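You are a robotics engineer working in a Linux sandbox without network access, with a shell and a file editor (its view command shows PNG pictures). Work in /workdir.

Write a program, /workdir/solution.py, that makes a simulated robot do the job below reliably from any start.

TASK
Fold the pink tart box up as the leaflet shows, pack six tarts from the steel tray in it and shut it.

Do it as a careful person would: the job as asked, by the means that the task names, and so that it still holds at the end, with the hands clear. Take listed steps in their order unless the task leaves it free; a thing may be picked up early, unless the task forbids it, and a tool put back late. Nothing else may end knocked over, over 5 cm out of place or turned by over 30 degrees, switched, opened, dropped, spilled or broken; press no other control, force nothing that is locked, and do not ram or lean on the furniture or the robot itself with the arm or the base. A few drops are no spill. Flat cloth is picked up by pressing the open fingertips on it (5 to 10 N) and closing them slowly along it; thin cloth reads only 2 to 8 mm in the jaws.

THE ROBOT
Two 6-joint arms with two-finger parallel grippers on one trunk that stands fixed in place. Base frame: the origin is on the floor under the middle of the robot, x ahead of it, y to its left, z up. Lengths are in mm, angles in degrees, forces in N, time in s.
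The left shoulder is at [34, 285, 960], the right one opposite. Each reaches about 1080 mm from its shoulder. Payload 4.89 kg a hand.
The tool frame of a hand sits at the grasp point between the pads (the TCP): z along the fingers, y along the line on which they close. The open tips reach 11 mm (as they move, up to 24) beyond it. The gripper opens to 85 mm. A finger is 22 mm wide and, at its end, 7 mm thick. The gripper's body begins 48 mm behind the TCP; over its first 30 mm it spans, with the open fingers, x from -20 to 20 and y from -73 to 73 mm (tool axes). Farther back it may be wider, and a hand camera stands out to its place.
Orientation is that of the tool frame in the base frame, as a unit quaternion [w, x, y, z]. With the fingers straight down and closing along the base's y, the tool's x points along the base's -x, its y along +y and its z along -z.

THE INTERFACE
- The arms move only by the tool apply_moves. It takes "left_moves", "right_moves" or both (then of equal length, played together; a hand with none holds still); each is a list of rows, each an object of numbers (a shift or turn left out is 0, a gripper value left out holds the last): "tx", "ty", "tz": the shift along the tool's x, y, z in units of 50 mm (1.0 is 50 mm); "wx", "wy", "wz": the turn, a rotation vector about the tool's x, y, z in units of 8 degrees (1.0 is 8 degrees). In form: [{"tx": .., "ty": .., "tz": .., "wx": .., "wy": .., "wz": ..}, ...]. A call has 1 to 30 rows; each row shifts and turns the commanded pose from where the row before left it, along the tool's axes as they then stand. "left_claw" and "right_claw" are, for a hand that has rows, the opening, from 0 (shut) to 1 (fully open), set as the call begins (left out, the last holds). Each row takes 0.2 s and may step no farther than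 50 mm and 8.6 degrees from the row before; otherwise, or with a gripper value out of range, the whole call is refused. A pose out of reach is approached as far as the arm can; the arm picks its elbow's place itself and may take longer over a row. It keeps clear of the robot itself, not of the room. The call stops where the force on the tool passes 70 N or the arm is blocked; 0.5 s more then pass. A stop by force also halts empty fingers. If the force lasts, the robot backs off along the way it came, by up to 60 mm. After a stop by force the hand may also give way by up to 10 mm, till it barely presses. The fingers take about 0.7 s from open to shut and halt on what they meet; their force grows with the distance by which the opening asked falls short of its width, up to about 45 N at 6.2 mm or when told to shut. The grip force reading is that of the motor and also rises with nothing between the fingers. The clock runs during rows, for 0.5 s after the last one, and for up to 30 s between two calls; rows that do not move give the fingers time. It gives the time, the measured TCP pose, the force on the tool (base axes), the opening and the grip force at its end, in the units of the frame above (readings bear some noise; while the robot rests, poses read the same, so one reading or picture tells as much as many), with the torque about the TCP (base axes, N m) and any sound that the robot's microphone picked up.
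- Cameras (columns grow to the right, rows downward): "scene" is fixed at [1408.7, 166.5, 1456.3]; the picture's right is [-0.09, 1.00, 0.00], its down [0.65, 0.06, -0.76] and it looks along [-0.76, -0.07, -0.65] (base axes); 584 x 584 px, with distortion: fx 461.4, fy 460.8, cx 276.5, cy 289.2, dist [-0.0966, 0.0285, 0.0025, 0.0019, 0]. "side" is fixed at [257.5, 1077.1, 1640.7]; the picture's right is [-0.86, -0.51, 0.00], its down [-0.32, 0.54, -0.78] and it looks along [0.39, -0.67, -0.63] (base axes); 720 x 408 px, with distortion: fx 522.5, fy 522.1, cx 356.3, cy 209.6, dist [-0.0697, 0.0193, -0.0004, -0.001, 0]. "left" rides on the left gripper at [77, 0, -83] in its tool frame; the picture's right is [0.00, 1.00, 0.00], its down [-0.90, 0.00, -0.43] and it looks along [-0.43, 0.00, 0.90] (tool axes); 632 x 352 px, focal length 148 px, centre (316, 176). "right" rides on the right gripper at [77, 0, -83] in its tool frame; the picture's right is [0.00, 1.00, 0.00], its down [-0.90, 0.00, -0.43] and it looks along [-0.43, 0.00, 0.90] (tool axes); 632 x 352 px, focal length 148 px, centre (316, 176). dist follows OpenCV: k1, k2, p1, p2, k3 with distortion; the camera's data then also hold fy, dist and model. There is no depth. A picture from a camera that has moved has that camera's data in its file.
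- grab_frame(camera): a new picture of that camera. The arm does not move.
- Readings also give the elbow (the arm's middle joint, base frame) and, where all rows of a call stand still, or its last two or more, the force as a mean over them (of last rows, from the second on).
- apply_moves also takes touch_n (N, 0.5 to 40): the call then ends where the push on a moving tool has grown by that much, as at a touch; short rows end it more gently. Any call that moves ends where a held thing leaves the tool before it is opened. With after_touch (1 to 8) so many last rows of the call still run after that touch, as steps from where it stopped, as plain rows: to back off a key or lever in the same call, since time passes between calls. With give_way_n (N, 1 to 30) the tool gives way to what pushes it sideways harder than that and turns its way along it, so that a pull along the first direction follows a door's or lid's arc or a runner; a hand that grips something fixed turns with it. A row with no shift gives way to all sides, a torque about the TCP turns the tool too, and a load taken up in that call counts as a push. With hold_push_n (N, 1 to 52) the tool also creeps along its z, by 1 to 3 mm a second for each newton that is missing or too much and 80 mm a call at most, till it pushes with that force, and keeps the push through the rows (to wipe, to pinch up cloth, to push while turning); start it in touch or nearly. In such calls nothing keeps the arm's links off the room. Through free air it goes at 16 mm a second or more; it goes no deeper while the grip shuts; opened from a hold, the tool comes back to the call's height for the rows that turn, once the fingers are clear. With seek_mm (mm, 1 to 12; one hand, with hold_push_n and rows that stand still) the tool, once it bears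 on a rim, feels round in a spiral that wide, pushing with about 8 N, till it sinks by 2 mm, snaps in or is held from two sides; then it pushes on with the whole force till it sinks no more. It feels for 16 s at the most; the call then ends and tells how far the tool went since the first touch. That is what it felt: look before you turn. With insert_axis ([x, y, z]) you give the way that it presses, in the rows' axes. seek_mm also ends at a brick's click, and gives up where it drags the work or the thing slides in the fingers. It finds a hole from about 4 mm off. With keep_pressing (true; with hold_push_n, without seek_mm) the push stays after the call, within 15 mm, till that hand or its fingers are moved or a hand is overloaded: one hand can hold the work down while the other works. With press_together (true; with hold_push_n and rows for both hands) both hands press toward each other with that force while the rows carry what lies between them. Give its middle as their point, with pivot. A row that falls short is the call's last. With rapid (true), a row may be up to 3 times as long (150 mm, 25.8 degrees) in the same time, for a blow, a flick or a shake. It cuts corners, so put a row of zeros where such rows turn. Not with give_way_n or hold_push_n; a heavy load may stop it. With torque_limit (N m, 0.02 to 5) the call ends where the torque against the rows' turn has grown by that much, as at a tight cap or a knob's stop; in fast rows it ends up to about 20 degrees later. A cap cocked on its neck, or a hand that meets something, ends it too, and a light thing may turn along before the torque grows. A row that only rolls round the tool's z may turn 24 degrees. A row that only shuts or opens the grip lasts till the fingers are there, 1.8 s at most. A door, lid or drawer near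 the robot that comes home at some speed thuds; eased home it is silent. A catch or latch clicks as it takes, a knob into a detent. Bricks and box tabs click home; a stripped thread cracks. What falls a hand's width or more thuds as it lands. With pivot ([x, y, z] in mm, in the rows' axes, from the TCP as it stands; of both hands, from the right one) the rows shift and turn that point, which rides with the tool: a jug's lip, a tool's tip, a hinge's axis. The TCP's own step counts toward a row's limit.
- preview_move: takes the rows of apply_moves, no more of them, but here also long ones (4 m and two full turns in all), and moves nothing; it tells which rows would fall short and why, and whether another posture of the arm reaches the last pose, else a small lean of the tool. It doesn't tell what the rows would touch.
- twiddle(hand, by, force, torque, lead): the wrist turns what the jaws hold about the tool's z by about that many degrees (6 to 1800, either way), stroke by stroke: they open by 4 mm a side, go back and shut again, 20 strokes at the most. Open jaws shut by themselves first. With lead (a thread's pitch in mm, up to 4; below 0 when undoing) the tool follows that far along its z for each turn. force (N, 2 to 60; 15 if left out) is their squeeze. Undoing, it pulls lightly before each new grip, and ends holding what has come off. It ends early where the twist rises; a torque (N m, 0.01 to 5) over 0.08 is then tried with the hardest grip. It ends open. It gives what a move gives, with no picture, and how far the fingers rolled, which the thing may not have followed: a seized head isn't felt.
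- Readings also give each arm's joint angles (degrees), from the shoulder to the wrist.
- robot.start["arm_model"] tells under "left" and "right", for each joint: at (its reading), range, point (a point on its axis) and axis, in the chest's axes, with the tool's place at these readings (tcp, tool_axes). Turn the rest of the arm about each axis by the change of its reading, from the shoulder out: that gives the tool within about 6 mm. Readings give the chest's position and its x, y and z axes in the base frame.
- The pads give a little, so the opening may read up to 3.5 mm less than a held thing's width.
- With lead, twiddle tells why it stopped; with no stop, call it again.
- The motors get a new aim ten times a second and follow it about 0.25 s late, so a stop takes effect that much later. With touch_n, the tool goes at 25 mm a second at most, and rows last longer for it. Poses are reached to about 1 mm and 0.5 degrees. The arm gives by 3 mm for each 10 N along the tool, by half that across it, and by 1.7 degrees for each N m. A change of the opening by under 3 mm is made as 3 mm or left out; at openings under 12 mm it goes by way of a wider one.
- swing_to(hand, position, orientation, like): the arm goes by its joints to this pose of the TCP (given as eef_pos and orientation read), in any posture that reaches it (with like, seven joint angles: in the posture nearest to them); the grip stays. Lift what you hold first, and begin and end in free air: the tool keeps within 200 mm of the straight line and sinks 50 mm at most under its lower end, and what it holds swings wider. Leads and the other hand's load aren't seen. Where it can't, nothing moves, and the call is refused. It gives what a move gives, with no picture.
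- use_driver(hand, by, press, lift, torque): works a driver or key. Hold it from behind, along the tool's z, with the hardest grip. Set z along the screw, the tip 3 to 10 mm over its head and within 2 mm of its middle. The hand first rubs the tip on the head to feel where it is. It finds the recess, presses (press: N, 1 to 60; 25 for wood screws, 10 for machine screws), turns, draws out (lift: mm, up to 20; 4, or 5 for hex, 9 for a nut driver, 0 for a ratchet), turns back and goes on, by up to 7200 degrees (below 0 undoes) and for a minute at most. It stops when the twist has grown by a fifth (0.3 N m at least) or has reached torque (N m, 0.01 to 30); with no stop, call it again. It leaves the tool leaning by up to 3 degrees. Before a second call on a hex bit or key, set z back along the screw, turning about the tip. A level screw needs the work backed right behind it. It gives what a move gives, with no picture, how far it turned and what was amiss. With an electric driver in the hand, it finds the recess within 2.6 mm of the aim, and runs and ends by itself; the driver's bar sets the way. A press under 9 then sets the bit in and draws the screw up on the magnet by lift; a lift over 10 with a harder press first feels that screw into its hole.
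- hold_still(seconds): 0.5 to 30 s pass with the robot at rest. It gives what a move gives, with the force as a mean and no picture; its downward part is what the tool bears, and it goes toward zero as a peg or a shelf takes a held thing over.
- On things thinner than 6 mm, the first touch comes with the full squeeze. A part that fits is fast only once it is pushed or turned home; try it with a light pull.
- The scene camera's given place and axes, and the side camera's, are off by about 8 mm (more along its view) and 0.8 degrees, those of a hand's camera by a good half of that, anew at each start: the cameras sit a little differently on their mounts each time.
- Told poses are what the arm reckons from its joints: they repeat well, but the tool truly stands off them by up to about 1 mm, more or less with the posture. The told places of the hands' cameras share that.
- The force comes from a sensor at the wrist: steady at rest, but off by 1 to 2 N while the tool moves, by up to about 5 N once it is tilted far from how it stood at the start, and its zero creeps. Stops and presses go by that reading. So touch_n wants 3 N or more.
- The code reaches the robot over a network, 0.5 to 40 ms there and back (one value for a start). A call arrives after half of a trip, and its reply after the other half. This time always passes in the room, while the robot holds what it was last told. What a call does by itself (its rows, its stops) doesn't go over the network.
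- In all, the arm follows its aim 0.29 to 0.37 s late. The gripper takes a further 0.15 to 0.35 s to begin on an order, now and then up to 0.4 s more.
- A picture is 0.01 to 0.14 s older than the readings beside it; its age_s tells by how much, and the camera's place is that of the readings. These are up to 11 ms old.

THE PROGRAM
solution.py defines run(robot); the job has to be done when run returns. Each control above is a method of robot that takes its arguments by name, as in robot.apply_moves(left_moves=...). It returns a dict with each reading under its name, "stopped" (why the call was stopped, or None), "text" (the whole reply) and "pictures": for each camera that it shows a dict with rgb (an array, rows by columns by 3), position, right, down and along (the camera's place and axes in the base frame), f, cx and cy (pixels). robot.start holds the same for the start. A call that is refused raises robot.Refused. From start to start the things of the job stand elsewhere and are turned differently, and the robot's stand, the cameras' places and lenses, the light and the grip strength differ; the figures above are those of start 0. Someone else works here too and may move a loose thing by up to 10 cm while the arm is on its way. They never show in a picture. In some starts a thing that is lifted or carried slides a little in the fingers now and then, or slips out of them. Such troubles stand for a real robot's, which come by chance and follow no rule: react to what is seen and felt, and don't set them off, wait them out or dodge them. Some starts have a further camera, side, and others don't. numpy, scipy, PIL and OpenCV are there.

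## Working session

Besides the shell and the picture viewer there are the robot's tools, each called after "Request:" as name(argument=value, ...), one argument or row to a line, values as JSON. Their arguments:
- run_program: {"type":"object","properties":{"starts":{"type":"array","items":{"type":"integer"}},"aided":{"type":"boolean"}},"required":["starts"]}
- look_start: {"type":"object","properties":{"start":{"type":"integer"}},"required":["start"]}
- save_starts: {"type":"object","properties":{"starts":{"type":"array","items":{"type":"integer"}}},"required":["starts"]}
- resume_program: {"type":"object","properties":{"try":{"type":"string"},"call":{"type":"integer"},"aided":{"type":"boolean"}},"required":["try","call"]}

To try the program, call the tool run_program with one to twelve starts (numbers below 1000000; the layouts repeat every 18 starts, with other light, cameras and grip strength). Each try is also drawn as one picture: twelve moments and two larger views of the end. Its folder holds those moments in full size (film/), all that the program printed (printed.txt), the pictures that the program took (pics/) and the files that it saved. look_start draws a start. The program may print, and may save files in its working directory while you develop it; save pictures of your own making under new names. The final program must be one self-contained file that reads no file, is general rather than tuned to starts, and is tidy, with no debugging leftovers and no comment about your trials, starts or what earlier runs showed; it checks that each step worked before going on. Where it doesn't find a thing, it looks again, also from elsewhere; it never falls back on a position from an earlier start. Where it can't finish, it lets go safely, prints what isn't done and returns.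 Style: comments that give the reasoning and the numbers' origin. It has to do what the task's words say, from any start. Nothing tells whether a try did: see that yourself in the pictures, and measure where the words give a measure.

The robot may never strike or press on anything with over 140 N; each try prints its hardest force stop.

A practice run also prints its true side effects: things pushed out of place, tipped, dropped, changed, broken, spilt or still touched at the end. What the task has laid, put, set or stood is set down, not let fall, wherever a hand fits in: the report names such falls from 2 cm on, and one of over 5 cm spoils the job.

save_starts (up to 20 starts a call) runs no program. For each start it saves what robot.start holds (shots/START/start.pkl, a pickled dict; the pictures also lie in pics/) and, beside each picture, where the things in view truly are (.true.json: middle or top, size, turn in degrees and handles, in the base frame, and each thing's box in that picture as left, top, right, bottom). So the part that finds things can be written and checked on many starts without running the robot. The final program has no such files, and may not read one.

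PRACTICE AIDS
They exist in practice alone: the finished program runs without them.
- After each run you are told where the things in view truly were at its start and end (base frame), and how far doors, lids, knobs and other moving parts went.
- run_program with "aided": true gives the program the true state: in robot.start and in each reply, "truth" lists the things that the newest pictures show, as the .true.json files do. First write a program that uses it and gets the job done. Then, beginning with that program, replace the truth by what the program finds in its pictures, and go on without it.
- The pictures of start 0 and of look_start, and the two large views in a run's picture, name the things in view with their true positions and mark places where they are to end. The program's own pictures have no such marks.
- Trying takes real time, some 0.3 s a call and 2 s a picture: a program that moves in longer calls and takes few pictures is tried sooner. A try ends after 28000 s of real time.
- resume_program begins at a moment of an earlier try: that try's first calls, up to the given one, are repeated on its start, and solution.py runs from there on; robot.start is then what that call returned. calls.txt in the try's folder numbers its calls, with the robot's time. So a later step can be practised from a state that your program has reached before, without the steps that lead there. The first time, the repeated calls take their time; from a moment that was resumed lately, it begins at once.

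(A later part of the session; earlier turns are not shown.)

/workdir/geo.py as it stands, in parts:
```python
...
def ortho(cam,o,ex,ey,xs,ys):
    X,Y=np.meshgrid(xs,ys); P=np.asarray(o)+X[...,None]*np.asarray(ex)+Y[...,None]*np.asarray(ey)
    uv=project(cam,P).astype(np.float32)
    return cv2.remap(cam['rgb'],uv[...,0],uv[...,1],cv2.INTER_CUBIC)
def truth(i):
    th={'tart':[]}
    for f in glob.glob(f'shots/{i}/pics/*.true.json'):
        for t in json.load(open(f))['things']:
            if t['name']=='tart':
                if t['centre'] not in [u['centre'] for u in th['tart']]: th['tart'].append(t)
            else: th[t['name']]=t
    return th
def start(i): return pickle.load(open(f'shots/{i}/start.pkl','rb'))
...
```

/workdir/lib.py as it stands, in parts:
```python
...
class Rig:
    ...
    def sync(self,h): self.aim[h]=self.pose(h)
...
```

```bash
cd /workdir; ls runs; cat runs/016_start9/printed.txt | cut -c1-260 | head -150
```

```text
002_start7
003_start0
004_start0
005_start9
006_start9
007_start9
008_start9
009_start9
010_start9
011_start9
012_start9
013_start9
014_start9
015_start9
016_start9
drag0 6.9 r:[  0.7   0.1 -11.6] F[-3.7 -3.7 15.6] w85.6  | [780.0, 136.0, 741.0] -10.0 0
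drag1 8.8 r:[-10.1  22.7 -12. ] F[ 1.1 -4.3 12.9] w86.5  | [776.0, 155.0, 741.0] -6.0 0
pin 15.1 r:[ 19.8 -14.3   4.7] F[-7.2 -5.2 30.9] w0.0  | [776.0, 155.0, 741.0] -6.0 0
push 20.9 l:[-164.3   10.2   -0.8] F[-10.3   0.7   3.6] w30.1  | [777.0, 155.0, 741.0] -6.0 0
lifted 25.0 l:[-153.3    8.9   28.2] F[-7.7  2.2  2. ] w30.1 Lsi=37 | [778.0, 155.0, 741.0] -6.0 0
peak 27.6 l:[-86.7  10.2  24.2] F[-5.6 -0.1  2.3] w30.1 Lsi=136 Lbaea=-1 Lfrea=-1 | [778.0, 155.0, 741.0] -6.0 0
free 29.7 l:[-145.1   10.2   89.5] F[-0.2  0.6  0.6] w30.1 Lsi=70 Lbaea=-1 | [778.0, 155.0, 741.0] -6.0 0
pin 33.1 r:[-17.8 -34.3   4.6] F[ 4.9  0.9 40.7] w0.0 Lsi=69 Lbaea=-1 | [741.0, 141.0, 741.0] -7.0 0
push 41.0 l:[148.2  19.   -0.7] F[1.6 0.7 4.6] w30.1 Lsi=69 | [741.0, 141.0, 741.0] -7.0 0
lifted 45.1 l:[121.8  20.5  28.8] F[8.  2.  1.1] w30.4 Rsi=31 Lsi=69 | [740.0, 141.0, 741.0] -7.0 0
peak 47.6 l:[85.2  8.3 22.2] F[-0.4 -0.5  0.7] w30.1 Rsi=10 Lsi=69 | [740.0, 141.0, 741.0] -7.0 0
free 49.6 l:[144.3   9.4  87.7] F[-0.8  0.4  0. ] w30.1 Rsi=10 Lsi=69 | [740.0, 141.0, 741.0] -7.0 0
ear0 53.8 l:[104.8 114.6  22.7] F[0.  0.5 0.9] w0.0 Rsi=10 | [740.0, 141.0, 741.0] -7.0 0
ear1 56.0 l:[102.3  82.6  23. ] F[-0.   0.2  0.5] w54.2 Rsi=10 | [740.0, 141.0, 741.0] -7.0 0
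ear2 57.7 l:[102.4  46.7  23.6] F[-0.7  0.7  0.8] w54.2 Rsi=10 Lsi=69 | [740.0, 141.0, 741.0] -7.0 0
ear3 59.4 l:[99.1 44.5 24. ] F[-0.5  0.6  0.2] w4.3 Rsi=10 Lsi=69 | [740.0, 141.0, 741.0] -7.0 0
ear4 61.8 l:[102.1  44.8  98.9] F[-0.2  0.2  0.4] w30.4 Rsi=10 Lsi=69 | [740.0, 141.0, 741.0] -7.0 0
ear0 65.7 l:[-110.7  114.1   25.2] F[-1.3  0.1  0.8] w0.0 Lbaea=11 Rsi=10 Lsi=88 | [740.0, 141.0, 741.0] -7.0 0
ear1 67.9 l:[-108.1   82.2   25.2] F[-0.2  1.9  0.9] w54.2 Lbaea=96 Lsi=80 Rsi=10 | [740.0, 141.0, 741.0] -7.0 0
ear2 69.6 l:[-107.9   46.4   25. ] F[-0.4  0.7  0.6] w54.9 Lbaea=141 Lsi=68 Rsi=10 | [740.0, 141.0, 741.0] -7.0 0
ear3 71.9 l:[-101.4   44.    25.7] F[ 7.8 -1.1  0.7] w8.7 Lbaea=172 Lsi=87 Rsi=10 | [739.0, 141.0, 741.0] -7.0 0
ear4 75.4 l:[-106.    44.4  101. ] F[-0.8 -0.2  0. ] w30.4 Lbaea=96 Lsi=68 Rsi=10 | [739.0, 141.0, 741.0] -7.0 0
pin 83.2 l:[-3.1 22.4  4.2] F[-6.3 -1.6 23.3] w0.0 Lfrea=-1 Lbaea=96 Lsi=68 Rsi=10 | [728.0, 137.0, 741.0] -7.0 0
ear0 85.1 r:[-110.9 -114.3   11.9] F[-2.6  1.7 12.8] w0.0 Lfrea=30 Lbaea=96 Lsi=92 Rsi=10 | [729.0, 137.0, 741.0] -7.0 0
ear1 88.2 r:[-107.9  -84.5    4.7] F[-0.8 -1.   0.5] w53.9 Lfrea=105 Lsi=85 Lbaea=96 Rsi=10 | [729.0, 137.0, 741.0] -7.0 0
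ear2 89.9 r:[-108.1  -49.     3.6] F[-0.4 -0.9  0.2] w53.9 Lfrea=141 Lsi=68 Lbaea=96 Rsi=10 | [729.0, 137.0, 741.0] -7.0 0
ear3 91.5 r:[-106.7  -46.1    3.1] F[-3.7  0.3  0. ] w8.7 Lfrea=172 Lsi=91 Lbaea=96 Rsi=10 | [730.0, 137.0, 741.0] -7.0 0
ear4 94.0 r:[-106.   -45.3   79.6] F[-0.4 -0.5 -0.2] w29.4 Lfrea=92 Lsi=70 Lbaea=96 Rsi=10 | [730.0, 137.0, 741.0] -7.0 0
ear0 96.9 r:[ 140.4 -115.8   67.2] F[-0.4  0.1  0.4] w0.0 Lbaea=96 Lsi=70 Rsi=10 Lfrea=91 | [730.0, 137.0, 741.0] -7.0 0
ear1 98.8 r:[ 136.4 -106.3   66.4] F[-0.5 -1.   0.2] w54.2 Lbaea=96 Lsi=70 Rsi=10 Lfrea=91 | [730.0, 137.0, 741.0] -7.0 0
ear2 99.8 r:[ 134.6 -100.6   65.9] F[-0.6 -0.5  0. ] w54.2 Lbaea=96 Lsi=70 Rsi=10 Lfrea=91 | [730.0, 137.0, 741.0] -7.0 0
ear3 102.1 r:[131.7 -98.7  66. ] F[-0.3 -0.5  0.4] w5.3 Lbaea=96 Lsi=70 Rsi=10 Lfrea=91 | [730.0, 137.0, 741.0] -7.0 0
ear4 104.4 r:[132.7 -99.5  81.8] F[-0.5 -0.2 -0.1] w30.4 Lbaea=96 Lsi=70 Rsi=10 Lfrea=91 | [730.0, 137.0, 741.0] -7.0 0
```

```bash
cd /workdir; ls runs/016_start9 runs/016_start9/pics runs/016_start9/film; cat runs/016_start9/calls.txt | cut -c1-220 | tail -70
```

```text
runs/016_start9:
calls.txt
film
film.png
pics
printed.txt
solution.py

runs/016_start9/film:
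00_0s.png
01_13s.png
02_19s.png
03_31s.png
04_36s.png
05_54s.png
06_59s.png
07_72s.png
08_80s.png
09_94s.png
10_100s.png
11_104s.png

runs/016_start9/pics:
000_left.json
000_left.png
000_right.json
000_right.png
000_scene.json
000_scene.png
000_side.json
000_side.png
034_side.json
034_side.png
049_side.json
049_side.png
068_side.json
068_side.png
069_scene.json
069_scene.png
1 4.6 s apply_moves
2 5.6 s apply_moves
3 6.9 s apply_moves
4 8.8 s apply_moves
5 10.0 s apply_moves
6 12.6 s apply_moves
7 13.7 s apply_moves
8 15.1 s apply_moves
9 17.3 s apply_moves
10 18.8 s apply_moves
11 19.9 s apply_moves
12 20.9 s apply_moves
13 25.0 s apply_moves
14 27.6 s apply_moves
15 29.7 s apply_moves
16 30.6 s apply_moves
17 31.6 s apply_moves
18 33.1 s apply_moves
19 36.2 s apply_moves
20 37.5 s apply_moves
21 38.9 s apply_moves
22 40.0 s apply_moves
23 41.0 s apply_moves
24 45.1 s apply_moves
25 47.6 s apply_moves
26 49.6 s apply_moves
27 49.7 s grab_frame
28 53.8 s apply_moves
29 56.0 s apply_moves
30 57.7 s apply_moves
31 59.4 s apply_moves
32 61.8 s apply_moves
33 65.7 s apply_moves
34 67.9 s apply_moves
35 69.6 s apply_moves
36 71.9 s apply_moves
37 75.4 s apply_moves
38 75.4 s grab_frame
39 76.3 s apply_moves
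40 80.5 s apply_moves
41 81.7 s apply_moves
42 83.2 s apply_moves
43 85.1 s apply_moves
44 88.2 s apply_moves
45 89.9 s apply_moves
46 91.5 s apply_moves
47 94.0 s apply_moves
48 96.9 s apply_moves
49 98.8 s apply_moves
50 99.8 s apply_moves
51 102.1 s apply_moves
52 104.4 s apply_moves
53 104.4 s grab_frame
54 104.4 s grab_frame
```

View /workdir/runs/016_start9/film.png

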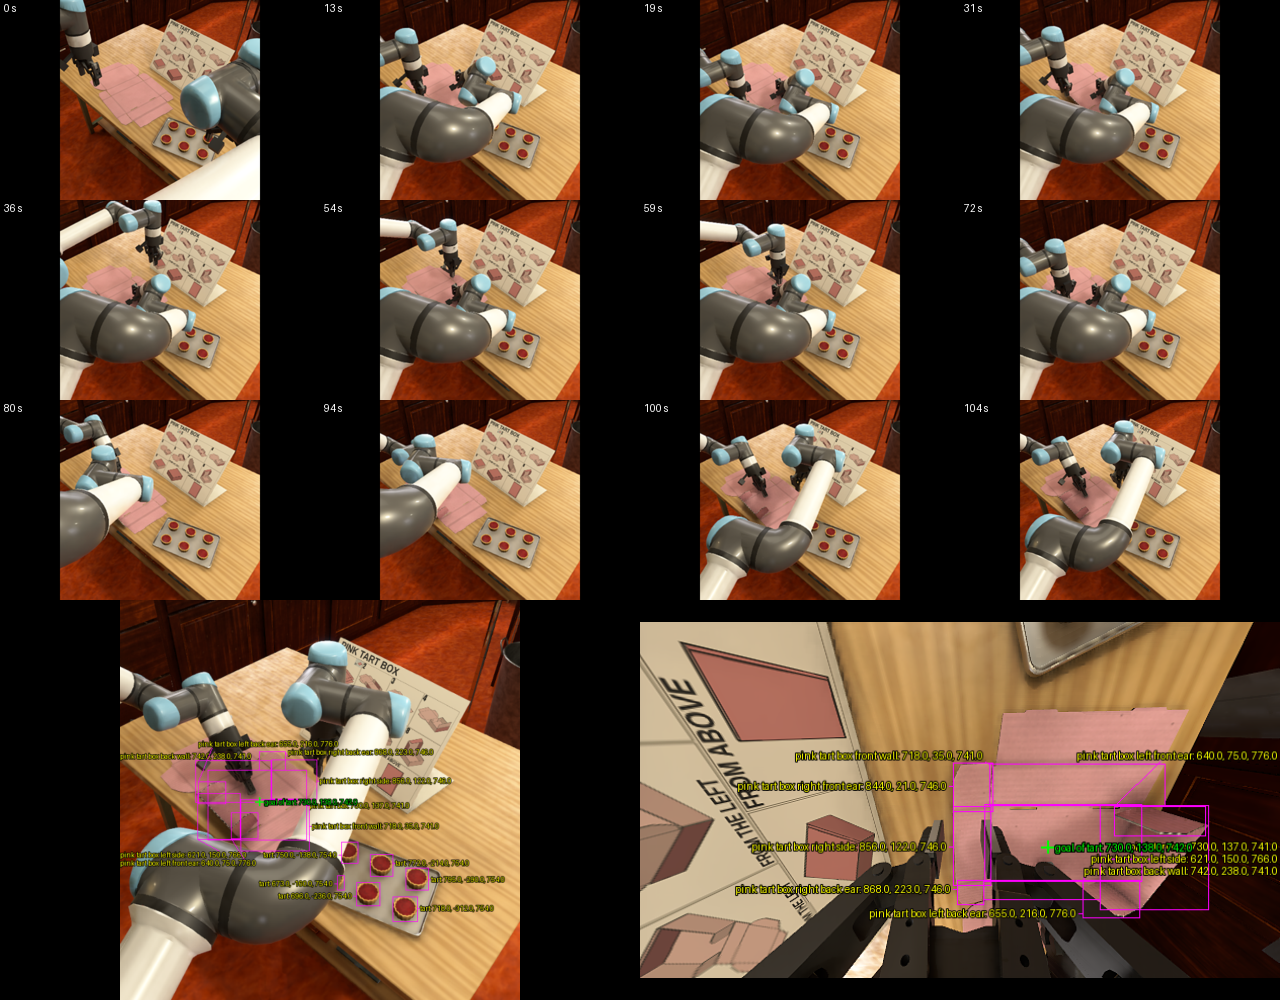

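```bash
cd /workdir; cat geo.py; python3 -c "
import pickle
s=pickle.load(open('shots/9/start.pkl','rb'))
import pprint
pprint.pprint(s['arm_model']); print([k for k in s]); print(s['text'][:1500])
"; cat runs/016_start9/pics/068_side.json | head -50
```

```text
import numpy as np, cv2, pickle, json, glob
def project(cam,P):
    P=np.asarray(P,float); d=P-np.asarray(cam['position'])
    z=d@np.asarray(cam['along']); x=d@np.asarray(cam['right'])/z; y=d@np.asarray(cam['down'])/z
    if 'dist' in cam:
        k1,k2,p1,p2,k3=cam['dist']; r2=x*x+y*y; g=1+k1*r2+k2*r2*r2+k3*r2**3
        x,y=x*g+2*p1*x*y+p2*(r2+2*x*x), y*g+p1*(r2+2*y*y)+2*p2*x*y
    return np.stack([cam['cx']+cam['f']*x, cam['cy']+cam.get('fy',cam['f'])*y],-1)
def ortho(cam,o,ex,ey,xs,ys):
    X,Y=np.meshgrid(xs,ys); P=np.asarray(o)+X[...,None]*np.asarray(ex)+Y[...,None]*np.asarray(ey)
    uv=project(cam,P).astype(np.float32)
    return cv2.remap(cam['rgb'],uv[...,0],uv[...,1],cv2.INTER_CUBIC)
def truth(i):
    th={'tart':[]}
    for f in glob.glob(f'shots/{i}/pics/*.true.json'):
        for t in json.load(open(f))['things']:
            if t['name']=='tart':
                if t['centre'] not in [u['centre'] for u in th['tart']]: th['tart'].append(t)
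            else: th[t['name']]=t
    return th
def start(i): return pickle.load(open(f'shots/{i}/start.pkl','rb'))
def ray(cam,uv):
    uv=np.asarray(uv,float).reshape(-1,1,2)
    K=np.array([[cam['f'],0,cam['cx']],[0,cam.get('fy',cam['f']),cam['cy']],[0,0,1]])
    xy=cv2.undistortPoints(uv,K,np.asarray(cam.get('dist',np.zeros(5)),float)).reshape(-1,2)
    return xy[:,:1]*np.asarray(cam['right'])+xy[:,1:]*np.asarray(cam['down'])+np.asarray(cam['along'])
def onplane(cam,uv,z):
    d=ray(cam,uv); p=np.asarray(cam['position']); return p+d*((z-p[2])/d[:,2:])
{'left': {'at': [17.87, 11.38, 0.0, 97.21, 108.52, 89.99, 17.91],
          'axis': [[0.0, 0.0, -1.0],
                   [0.3069, 0.9517, 0.0],
                   [0.0, 0.0, 0.0],
                   [0.3069, 0.9517, 0.0],
                   [-0.3069, -0.9517, 0.0],
                   [0.9517, -0.3069, -0.0014],
                   [0.0014, -0.0002, 1.0]],
          'point': [[60.0, 420.0, 0.0],
                    [17.7, 288.7, 0.0],
                    [17.7, 288.7, 0.0],
                    [137.7, 387.6, 416.6],
                    [491.3, 273.6, 291.6],
                    [452.3, 152.7, 291.6],
                    [547.4, 122.0, 191.5]],
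          'range': [[-170.0, 170.0],
                    [-95.0, 112.0],
                    [0.0, 0.0],
                    [2.0, 164.0],
                    [-66.0, 273.0],
                    [-170.0, 170.0],
                    [-175.0, 175.0]],
          'slides': [False, False, False, False, False, False, False],
          'tcp': [547.1, 122.1, 49.4],
          'tool_axes': [[-1.0, -0.0007, 0.0014],
                        [-0.0007, 1.0, 0.0002],
                        [-0.0014, 0.0002, -1.0]]},
 'right': {'at': [-12.44, 6.95, 0.0, 98.83, 105.77, 90.0, -12.42],
           'axis': [[0.0, 0.0, 1.0],
                    [0.2154, 0.9765, 0.0],
                    [0.0, 0.0, 0.0],
                    [0.2154, 0.9765, 0.0],
                    [-0.2154, -0.9765, 0.0],
                    [-0.9765, 0.2154, 0.0003],
                    [-0.0003, 0.0001, -1.0]],
           'point': [[60.0, -420.0, 0.0],
                     [89.7, -285.2, 0.0],
                     [89.7, -285.2, 0.0],
                     [111.7, -424.2, 421.9],
                     [480.1, -505.5, 315.3],
                     [507.4, -381.5, 315.3],
                     [605.1, -403.0, 215.2]],
           'range': [[-170.0, 170.0],
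                     [-95.0, 112.0],
                     [0.0, 0.0],
                     [2.0, 164.0],
                     [-66.0, 273.0],
                     [-170.0, 170.0],
                     [-175.0, 175.0]],
           'slides': [False, False, False, False, False, False, False],
           'tcp': [605.0, -403.0, 73.2],
           'tool_axes': [[-1.0, 0.0003, 0.0003],
                         [0.0003, 1.0, 0.0001],
                         [-0.0003, 0.0001, -1.0]]}}
['stopped', 'text', 'clock', 'left_eef_pos', 'left_orientation', 'left_contact_force', 'left_ft_torque', 'left_gripper_width', 'left_gripper_force', 'left_joint angles', 'left_elbow', 'right_eef_pos', 'right_orientation', 'right_contact_force', 'right_ft_torque', 'right_gripper_width', 'right_gripper_force', 'right_joint angles', 'right_elbow', 'chest position', 'chest axes', 'pictures', 'arm_model']
clock: 0.0
left_eef_pos: [547.1, 121.8, 1009.5]
left_orientation: [-0.001, 0.0, 1.0, 0.0]
left_contact_force: [0.0, 0.0, 0.0]
left_ft_torque: [0.0, 0.0, 0.0]
left_gripper_width: 85.2
left_gripper_force: 0.0
left_joint angles: [17.9, 11.4, 0.0, 97.2, 108.5, 90.0, 17.9]
left_elbow: [138.0, 387.9, 1377.0]
right_eef_pos: [605.1, -403.0, 1033.2]
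right_orientation: [0.0, 0.0, 1.0, 0.0]
right_contact_force: [0.0, 0.0, 0.0]
right_ft_torque: [0.0, 0.0, 0.0]
right_gripper_width: 85.2
right_gripper_force: 0.1
right_joint angles: [-12.4, 6.9, 0.0, 98.8, 105.8, 90.0, -12.4]
right_elbow: [111.9, -423.9, 1381.9]
chest position: [0.0, -0.1, 960.0]
chest axes: [[1.0, 0.0, 0.0], [0.0, 1.0, 0.0], [0.0, 0.0, 1.0]]
{"position": [453.4, 660.4, 1495.3], "right": [-0.8487, -0.5289, 0.0], "down": [-0.3777, 0.606, -0.7001], "along": [0.3703, -0.5942, -0.714], "f": 391.5, "cx": 356.3, "cy": 209.6, "fy": 391.2, "dist": [-0.0697, 0.0193, -0.0004, -0.001, 0], "model": "radial", "age_s": 0.039}
```

```bash
cd /workdir; python3 -c "
import geo,numpy as np
for i in range(18):
    t=geo.truth(i); s=geo.start(i)
    T={x['name']:x for x in (t if isinstance(t,list) else t.values())}
    print(i,[ (k,v.get('centre'),v.get('yaw')) for k,v in T.items() if k in('pink tart box','steel tray','leaflet')], s['chest position'] if 'chest position' in s else '')
" | cut -c1-250; ls v | head -80
```

```text
a.png
b.png
leaflet.pngTraceback (most recent call last):
  File "<string>", line 5, in <module>
    T={x['name']:x for x in (t if isinstance(t,list) else t.values())}
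       ~^^^^^^^^
TypeError: list indices must be integers or slices, not str
```

```bash
cd /workdir; cat > lay.py <<'E'
import geo,numpy as np
for i in range(18):
    T=geo.truth(i)
    b=T['pink tart box']; c=np.array(b['centre'][:2]); y=np.radians(b['yaw']); Q=np.array([[np.cos(y),-np.sin(y)],[np.sin(y),np.cos(y)]])
    W=lambda p:c+Q@p
    dr=lambda p:int(np.linalg.norm(W(p)-[60,-420])); dl=lambda p:int(np.linalg.norm(W(p)-[60,420]))
    tarts=np.array([t['centre'][:2] for t in T['tart']])
    loc=(tarts-c)@Q
    print(i,c,b['yaw'],'R: ctr',dr([0,0]),'front',dr([0,-190]),'farfrontear',dr([148,-116]),'| L: ctr',dl([0,0]),'far',dl([170,0]),'farfrontear',dl([148,-116]),'front',dl([0,-190]),'| tart R',[int(np.linalg.norm(t-[60,-420])) for t in tarts],'ymax',loc[:,1].max().round(),[k for k in T if 'pink' not in k])
E
python3 lay.py; python3 -c "
import geo
T=geo.truth(9)
for k,v in T.items(): print(k,v)
"
```

```text
0 [727. 247.] -20.0 R: ctr 943 front 775 farfrontear 919 | L: ctr 689 far 858 farfrontear 835 front 697 | tart R [801, 726, 654, 691, 761, 736] ymax -311.0 ['tart']
1 [757. 132.] 3.0 R: ctr 889 front 794 farfrontear 959 | L: ctr 754 far 910 farfrontear 938 front 853 | tart R [658, 765, 835, 730, 697, 803] ymax -258.0 ['tart']
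2 [714. 112.] 18.0 R: ctr 843 front 794 farfrontear 953 | L: ctr 722 far 854 farfrontear 910 front 864 | tart R [742, 570, 647, 725, 667, 592] ymax -310.0 ['tart', 'steel tray']
3 [785.  90.] 6.0 R: ctr 886 front 811 farfrontear 974 | L: ctr 796 far 947 farfrontear 983 front 907 | tart R [660, 730, 775, 626, 700, 802] ymax -269.0 ['tart']
4 [811. 294.] -21.0 R: ctr 1036 front 868 farfrontear 1011 | L: ctr 761 far 928 farfrontear 894 front 747 | tart R [813, 785, 741, 709, 779, 848] ymax -266.0 ['tart', 'steel tray']
5 [710.  94.] -4.0 R: ctr 828 front 714 farfrontear 879 | L: ctr 727 far 886 farfrontear 909 front 819 | tart R [710, 766, 611, 784, 636, 688] ymax -257.0 ['tart']
6 [777.  85.] 22.0 R: ctr 876 front 854 farfrontear 1005 | L: ctr 791 far 915 farfrontear 977 front 939 | tart R [704, 780, 700, 784, 859, 862] ymax -279.0 ['tart', 'steel tray']
7 [774.  88.] 8.0 R: ctr 876 front 806 farfrontear 969 | L: ctr 787 far 934 farfrontear 974 front 904 | tart R [724, 796, 902, 832, 765, 868] ymax -271.0 ['tart']
8 [727.  31.] 17.0 R: ctr 805 front 771 farfrontear 925 | L: ctr 772 far 896 farfrontear 958 front 920 | tart R [550, 618, 597, 727, 689, 660] ymax -204.0 ['tart', 'steel tray']
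9 [780. 136.] -10.0 R: ctr 909 front 779 farfrontear 942 | L: ctr 773 far 941 farfrontear 945 front 833 | tart R [741, 745, 665, 746, 662, 666] ymax -275.0 ['tart', 'steel tray']
10 [770. 184.] 7.0 R: ctr 932 front 842 farfrontear 1007 | L: ctr 748 far 904 farfrontear 932 front 847 | tart R [838, 776, 664, 792, 727, 717] ymax -321.0 ['tart', 'steel tray']
11 [670. 113.] 32.0 R: ctr 810 front 802 farfrontear 947 | L: ctr 682 far 784 farfrontear 861 front 851 | tart R [711, 592, 600, 665, 649, 536] ymax -276.0 ['tart']
12 [774. 215.] 15.0 R: ctr 955 front 886 farfrontear 1049 | L: ctr 742 far 892 farfrontear 929 front 856 | tart R [697, 855, 777, 855, 776, 698] ymax -332.0 ['tart']
13 [659. 216.] -12.0 R: ctr 873 front 718 farfrontear 871 | L: ctr 632 far 801 farfrontear 799 front 681 | tart R [758, 629, 650, 720, 693, 582] ymax -369.0 ['tart', 'steel tray']
14 [812.  78.] -6.0 R: ctr 901 front 794 farfrontear 960 | L: ctr 826 far 988 farfrontear 1005 front 904 | tart R [894, 833, 910, 885, 805, 816] ymax -271.0 ['tart']
15 [820. 205.] 19.0 R: ctr 983 front 934 farfrontear 1093 | L: ctr 789 far 934 farfrontear 977 front 911 | tart R [980, 948, 803, 841, 875, 910] ymax -280.0 ['tart']
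16 [777.  62.] -6.0 R: ctr 863 front 756 farfrontear 921 | L: ctr 801 far 962 farfrontear 982 front 886 | tart R [735, 793, 701, 714, 781, 811] ymax -275.0 ['tart']
17 [735. 244.] 11.0 R: ctr 946 front 856 farfrontear 1021 | L: ctr 697 far 854 farfrontear 882 front 798 | tart R [707, 774, 666, 597, 642, 737] ymax -295.0 ['tart', 'steel tray']
tart [{'name': 'tart', 'centre': [772.0, -214.0, 754.0], 'size': [48.0, 48.0, 20.0], 'yaw': 85.0, 'tilt': 0, 'foot_top_z': [744.0, 764.0], 'box': [413, 162, 428, 176]}, {'name': 'tart', 'centre': [750.0, -138.0, 754.0], 'size': [48.0, 48.0, 20.0], 'yaw': 131.0, 'tilt': 0, 'foot_top_z': [744.0, 764.0], 'box': [408, 178, 425, 193]}, {'name': 'tart', 'centre': [673.0, -160.0, 754.0], 'size': [48.0, 48.0, 20.0], 'yaw': 108.0, 'tilt': 0, 'foot_top_z': [744.0, 764.0], 'box': [436, 183, 453, 198]}, {'name': 'tart', 'centre': [795.0, -290.0, 754.0], 'size': [48.0, 48.0, 20.0], 'yaw': 39.0, 'tilt': 0, 'foot_top_z': [744.0, 764.0], 'box': [416, 146, 432, 160]}, {'name': 'tart', 'centre': [696.0, -236.0, 754.0], 'size': [48.0, 48.0, 20.0], 'yaw': 62.0, 'tilt': 0, 'foot_top_z': [744.0, 764.0], 'box': [440, 166, 456, 181]}, {'name': 'tart', 'centre': [718.0, -312.0, 754.0], 'size': [48.0, 48.0, 20.0], 'yaw': 16.0, 'tilt': 0, 'foot_top_z': [744.0, 764.0], 'box': [442, 151, 457, 165]}]
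pink tart box {'name': 'pink tart box', 'centre': [780.0, 136.0, 741.0], 'size': [202.0, 151.0, 2.0], 'yaw': -10.0, 'tilt': 0, 'foot_top_z': [740.0, 742.0], 'box': [294, 186, 355, 245]}
pink tart box inside {'name': 'pink tart box inside', 'top': [780.0, 138.0, 742.0], 'size': [176.0, 116.0], 'yaw': -10.0}
pink tart box left front ear {'name': 'pink tart box left front ear', 'centre': [637.0, 58.0, 741.0], 'handles': [[643.0, 34.0, 741.0]], 'moves': 'turns', 'axis': [-0.98, 0.18, 0.0], 'pivot': [641.0, 87.0, 741.0], 'now': -0.0, 'shut_open': [90.0, 0.0], 'box': [281, 167, 305, 185]}
pink tart box left side {'name': 'pink tart box left side', 'centre': [654.0, 158.0, 741.0], 'moves': 'turns', 'axis': [0.18, 0.98, 0.0], 'pivot': [680.0, 154.0, 741.0], 'now': 0.0, 'shut_open': [90.0, 0.0], 'box': [303, 169, 359, 194]}
pink tart box left back ear {'name': 'pink tart box left back ear', 'centre': [672.0, 258.0, 741.0], 'handles': [[686.0, 278.0, 741.0]], 'moves': 'turns', 'axis': [0.98, -0.18, 0.0], 'pivot': [666.0, 230.0, 741.0], 'now': 0.0, 'shut_open': [90.0, 0.0], 'box': [354, 178, 379, 197]}
pink tart box front wall {'name': 'pink tart box front wall', 'centre': [762.0, 36.0, 741.0], 'moves': 'turns', 'axis': [-0.98, 0.18, 0.0], 'pivot': [767.0, 62.0, 741.0], 'now': -0.0, 'shut_open': [90.0, 0.0], 'box': [277, 182, 302, 239]}
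pink tart box wall top {'name': 'pink tart box wall top', 'centre': [757.0, 7.0, 741.0], 'moves': 'turns', 'axis': [-0.98, 0.18, 0.0], 'pivot': [757.0, 10.0, 741.0], 'now': -0.0, 'shut_open': [90.0, 0.0], 'box': [276, 183, 282, 236]}
steel tray {'name': 'steel tray', 'centre': [734.0, -225.0, 746.0], 'size': [170.0, 250.0, 12.0], 'yaw': 16.0, 'tilt': 0, 'foot_top_z': [740.0, 752.0], 'box': [141, 171, 245, 237]}
pink tart box inner wall {'name': 'pink tart box inner wall', 'centre': [752.0, -21.0, 741.0], 'handles': [[749.0, -39.0, 741.0]], 'moves': 'turns', 'axis': [-0.98, 0.18, 0.0], 'pivot': [756.0, 4.0, 741.0], 'now': -0.0, 'shut_open': [90.0, 0.0], 'box': [260, 181, 280, 236]}
pink tart box back wall {'name': 'pink tart box back wall', 'centre': [798.0, 237.0, 741.0], 'moves': 'turns', 'axis': [0.98, -0.18, 0.0], 'pivot': [793.0, 211.0, 741.0], 'now': -0.0, 'shut_open': [90.0, 0.0], 'box': [338, 194, 373, 247]}
```

```bash
cd /workdir; cat > mont.py <<'E'
import geo,numpy as np,cv2,sys
ims=[]
for i in range(18):
    s=geo.start(i); T=geo.truth(i); b=T['pink tart box']; y=np.radians(b['yaw'])
    ex=np.array([np.cos(y),np.sin(y),0]); ey=np.array([-np.sin(y),np.cos(y),0]); o=[*b['centre'][:2],740]
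    cam=s['pictures'][sys.argv[1]]
    im=geo.ortho(cam,o,-ey,-ex,np.arange(-450,550,2.5),np.arange(-320,320,2.5))[...,::-1].copy()
    for x in (-154,154): cv2.line(im,(0,int((320-x)/2.5)),(400,int((320-x)/2.5)),(255,255,0),1)
    cv2.putText(im,str(i),(5,20),0,.7,(0,255,0),2); ims.append(im)
ims+=[ims[0]*0]*2
cv2.imwrite('v/a.png',np.vstack([np.hstack(ims[k:k+4]) for k in range(0,20,4)]))
E
python3 mont.py side; cp v/a.png v/b.png; python3 mont.py scene
```

```text
(no output)
```

View /workdir/v/b.png

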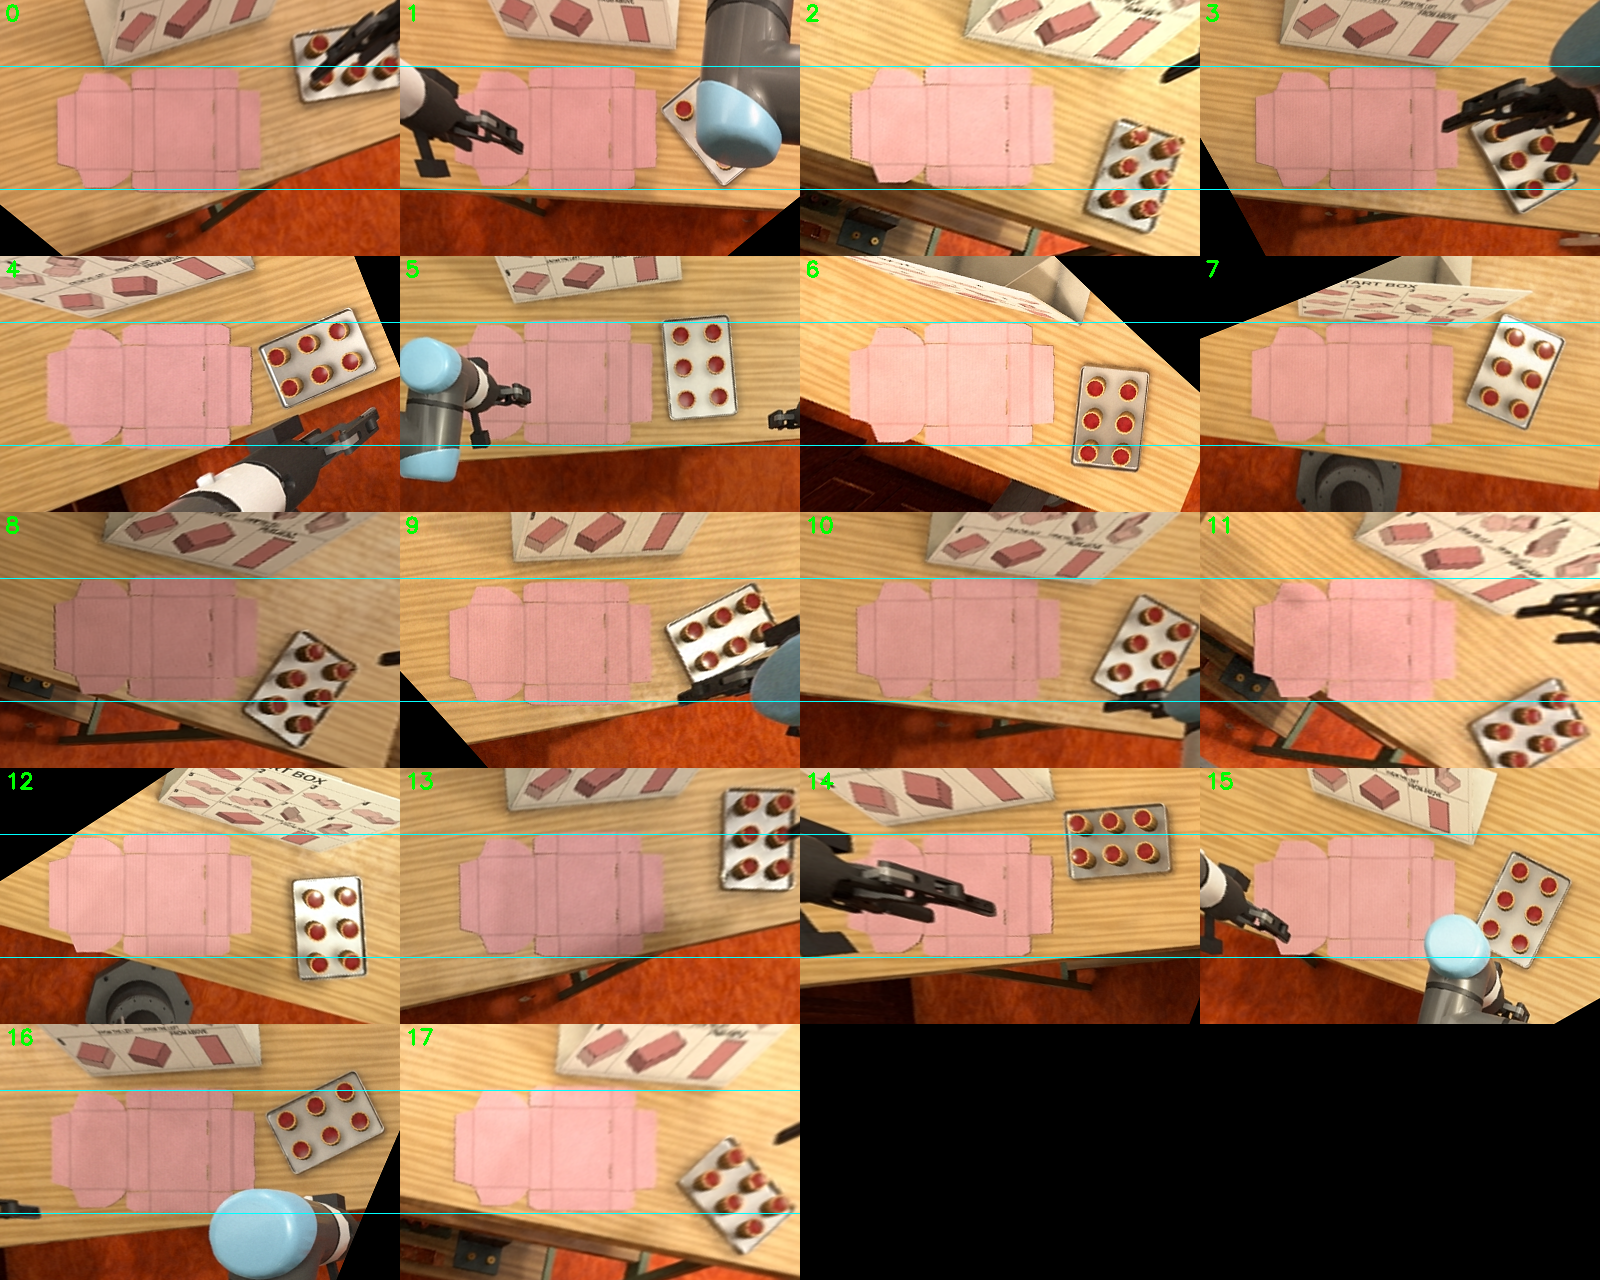

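View /workdir/v/a.png

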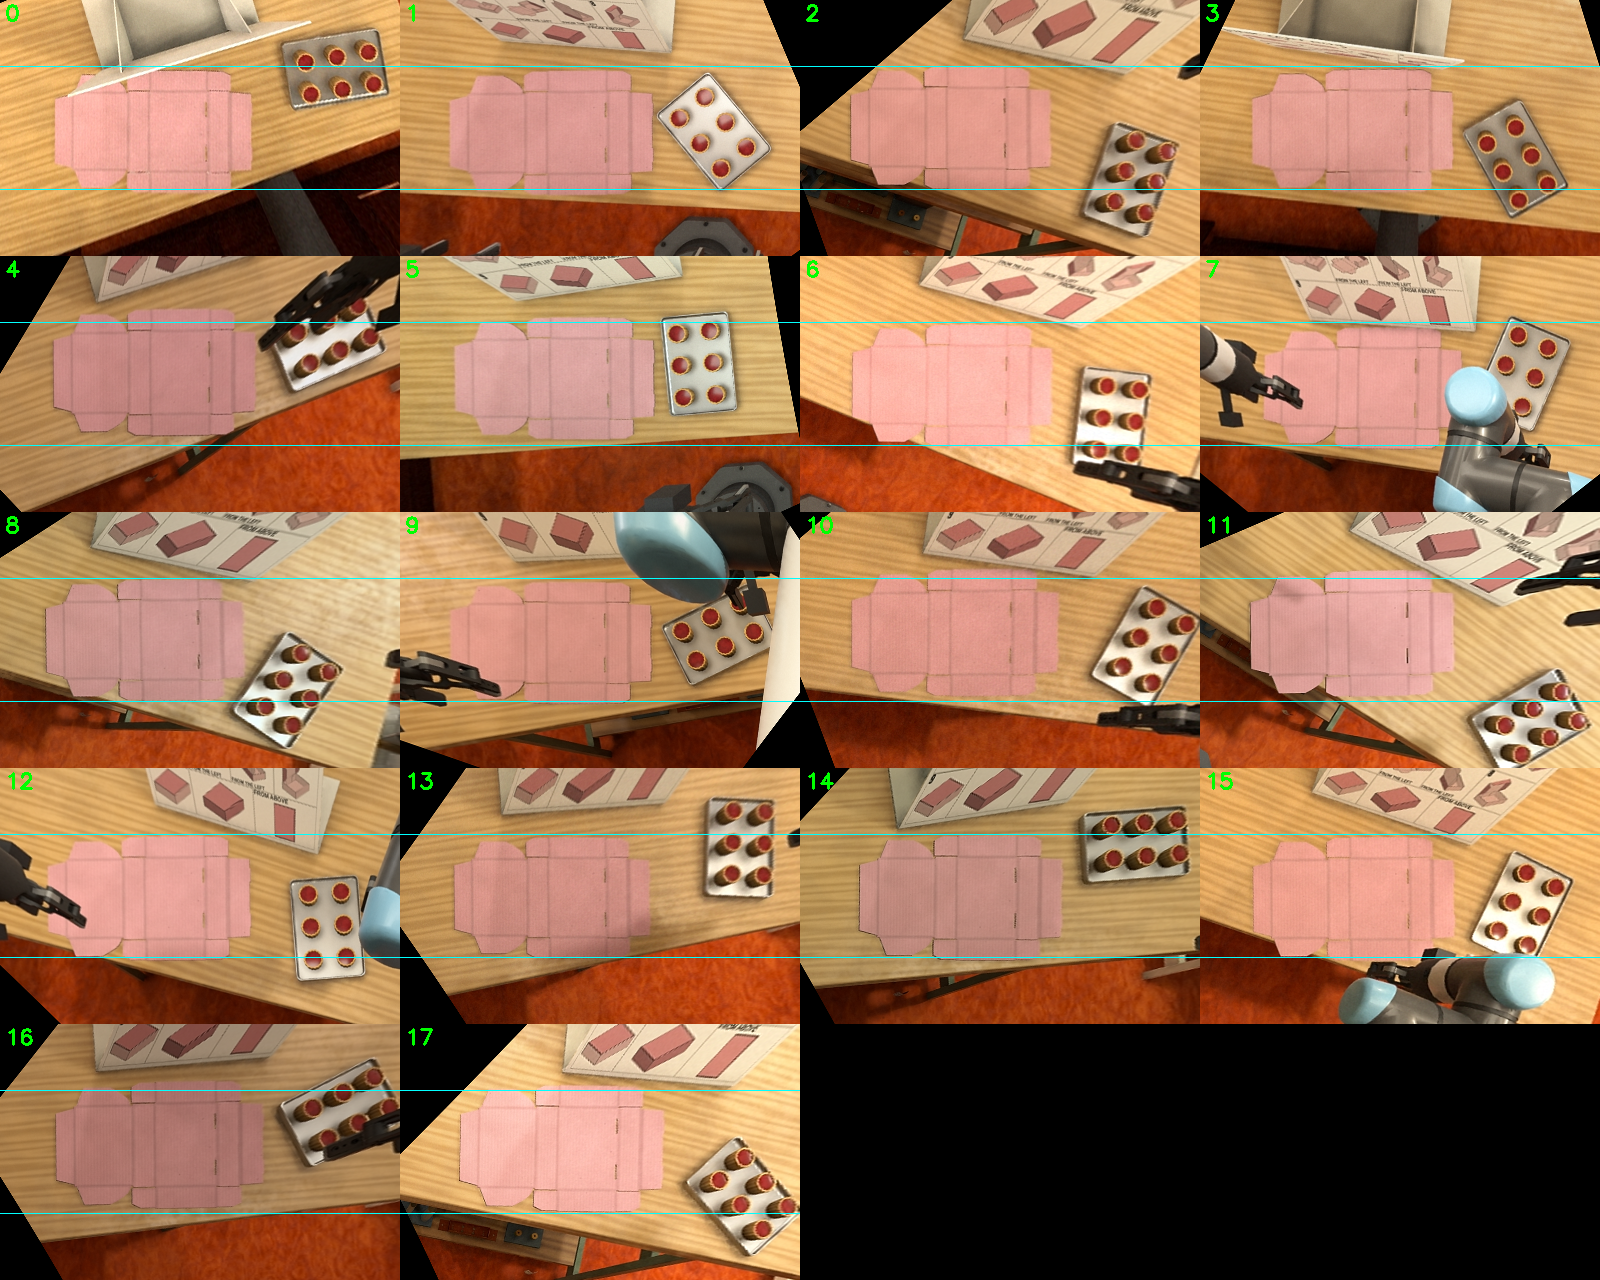

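```bash
cd /workdir
cat > kin.py <<'E'
import numpy as np, pickle
from scipy.spatial.transform import Rotation as Rot
S=pickle.load(open('/workdir/shots/9/start.pkl','rb')); M=S['arm_model']
Z=np.array([0,0,1.])
def ik(h,p,R):
    """returns slack (mm), points, joint angles (approx)"""
    sg=1 if h=='left' else -1
    base=np.array([60,420.*sg,960]); P5=p-242.2*R[:,2]; d=P5-base
    rr=np.hypot(*d[:2]); a=np.arctan2(d[1],d[0])+sg*np.arcsin(127/rr)
    e=np.array([np.cos(a),np.sin(a),0]); n=np.array([-e[1],e[0],0])
    a5=np.cross(R[:,2],n); a5/=np.linalg.norm(a5)   # outward for a tool that points down
    P4=P5-100*a5; W=P4+sg*127*n
    v=W-base; D=np.linalg.norm(v); slack=817-D
    Dc=min(D,816.9); al=np.arccos((425**2+Dc**2-392**2)/(2*425*Dc)); el=np.arctan2(v[2],v@e)
    E=base+425*(np.cos(el+al)*e+np.sin(el+al)*Z)
    q2=90-np.degrees(el+al); f=(W-E)/np.linalg.norm(W-E); fe=np.degrees(np.arctan2(f[2],f@e)); q3=np.degrees(el+al)-fe
    q4=90+np.degrees(np.arctan2(a5[2],a5@e))-fe
    q5=np.degrees(np.arccos(-sg*n@R[:,2]))
    x0=-a5; q6=np.degrees(np.arctan2(np.cross(x0,R[:,0])@R[:,2],x0@R[:,0]))
    return slack,dict(base=base,E=E,W=W,P4=P4,P5=P5,n=n*sg,a5=a5),np.array([-sg*np.degrees(a),q2,q3,q4,q5,q6])
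def spheres(h,p,R,w=0):
    s,K,q=ik(h,p,R); out=[]
    def cap(a,b,r,tag):
        for t in np.linspace(0,1,max(2,int(np.linalg.norm(b-a)/(r*.5))+1)): out.append((*(a+(b-a)*t),r,tag))
    T=lambda *v:p+R@np.array(v,float)
    for sy in(-1,1):
        for x in (-4,4): cap(T(x,sy*(w/2+3.5),19),T(x,sy*(w/2+5),-14),7,0)
        cap(T(0,sy*(w/2+12),-20),T(0,sy*52,-62),15,1)
    cap(T(0,0,-66),T(0,0,-66.1),24,1); cap(T(0,0,-100),T(0,0,-150),39,2); cap(T(0,0,-150),T(0,0,-262),42,3)
    cap(T(45,0,-105),T(75,0,-98),20,2); cap(T(75,-12,-98),T(75,12,-98),20,2); cap(T(-35,0,-100),T(-35,0,-110),20,2)
    cap(K['P5'],K['P4']-K['a5']*18,42,4); cap(K['P4'],K['W']+K['n']*12,44,4); cap(K['W'],K['E'],48,5)
    return np.array(out)
def gap(a,b):
    d=np.linalg.norm(a[:,None,:3]-b[None,:,:3],axis=2)-a[:,None,3]-b[None,:,3]; i,j=np.unravel_index(d.argmin(),d.shape)
    return d.min(),int(a[i,4]),int(b[j,4])
if __name__=='__main__':
    for h in('left','right'):
        p=np.array(S[h+'_eef_pos']); q=S[h+'_orientation']; R=Rot.from_quat([*q[1:],q[0]]).as_matrix()
        s,K,qq=ik(h,p,R); print(s,K,qq.round(1),S[h+'_joint angles'])
E
python3 kin.py
```

```text
274.5230556946765 {'base': array([ 60., 420., 960.]), 'E': array([ 141.0510919 ,  392.70629797, 1376.30610653]), 'W': array([ 493.34424061,  274.07268053, 1251.88905711]), 'P4': array([ 452.81373803,  153.71372424, 1251.88905711]), 'P5': array([ 547.58439952,  121.8       , 1251.6995156 ]), 'n': array([0.31913782, 0.94770832, 0.        ]), 'a5': array([ 0.94770661, -0.31913724, -0.00189542])} [ 18.6  11.6  96.9 108.4  90.  -18.6] [17.9, 11.4, 0.0, 97.2, 108.5, 90.0, 17.9]
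283.43008467357345 {'base': array([  60., -420.,  960.]), 'E': array([ 111.95426622, -430.74019569, 1381.67570765]), 'W': array([ 481.46027104, -507.12596901, 1275.4       ]), 'P4': array([ 507.17060752, -382.75564057, 1275.4       ]), 'P5': array([ 605.1, -403. , 1275.4]), 'n': array([-0.20244359, -0.97929392, -0.        ]), 'a5': array([ 0.97929392, -0.20244359,  0.        ])} [-11.7   7.2  98.6 105.7  90.  -11.7] [-12.4, 6.9, 0.0, 98.8, 105.8, 90.0, -12.4]
```

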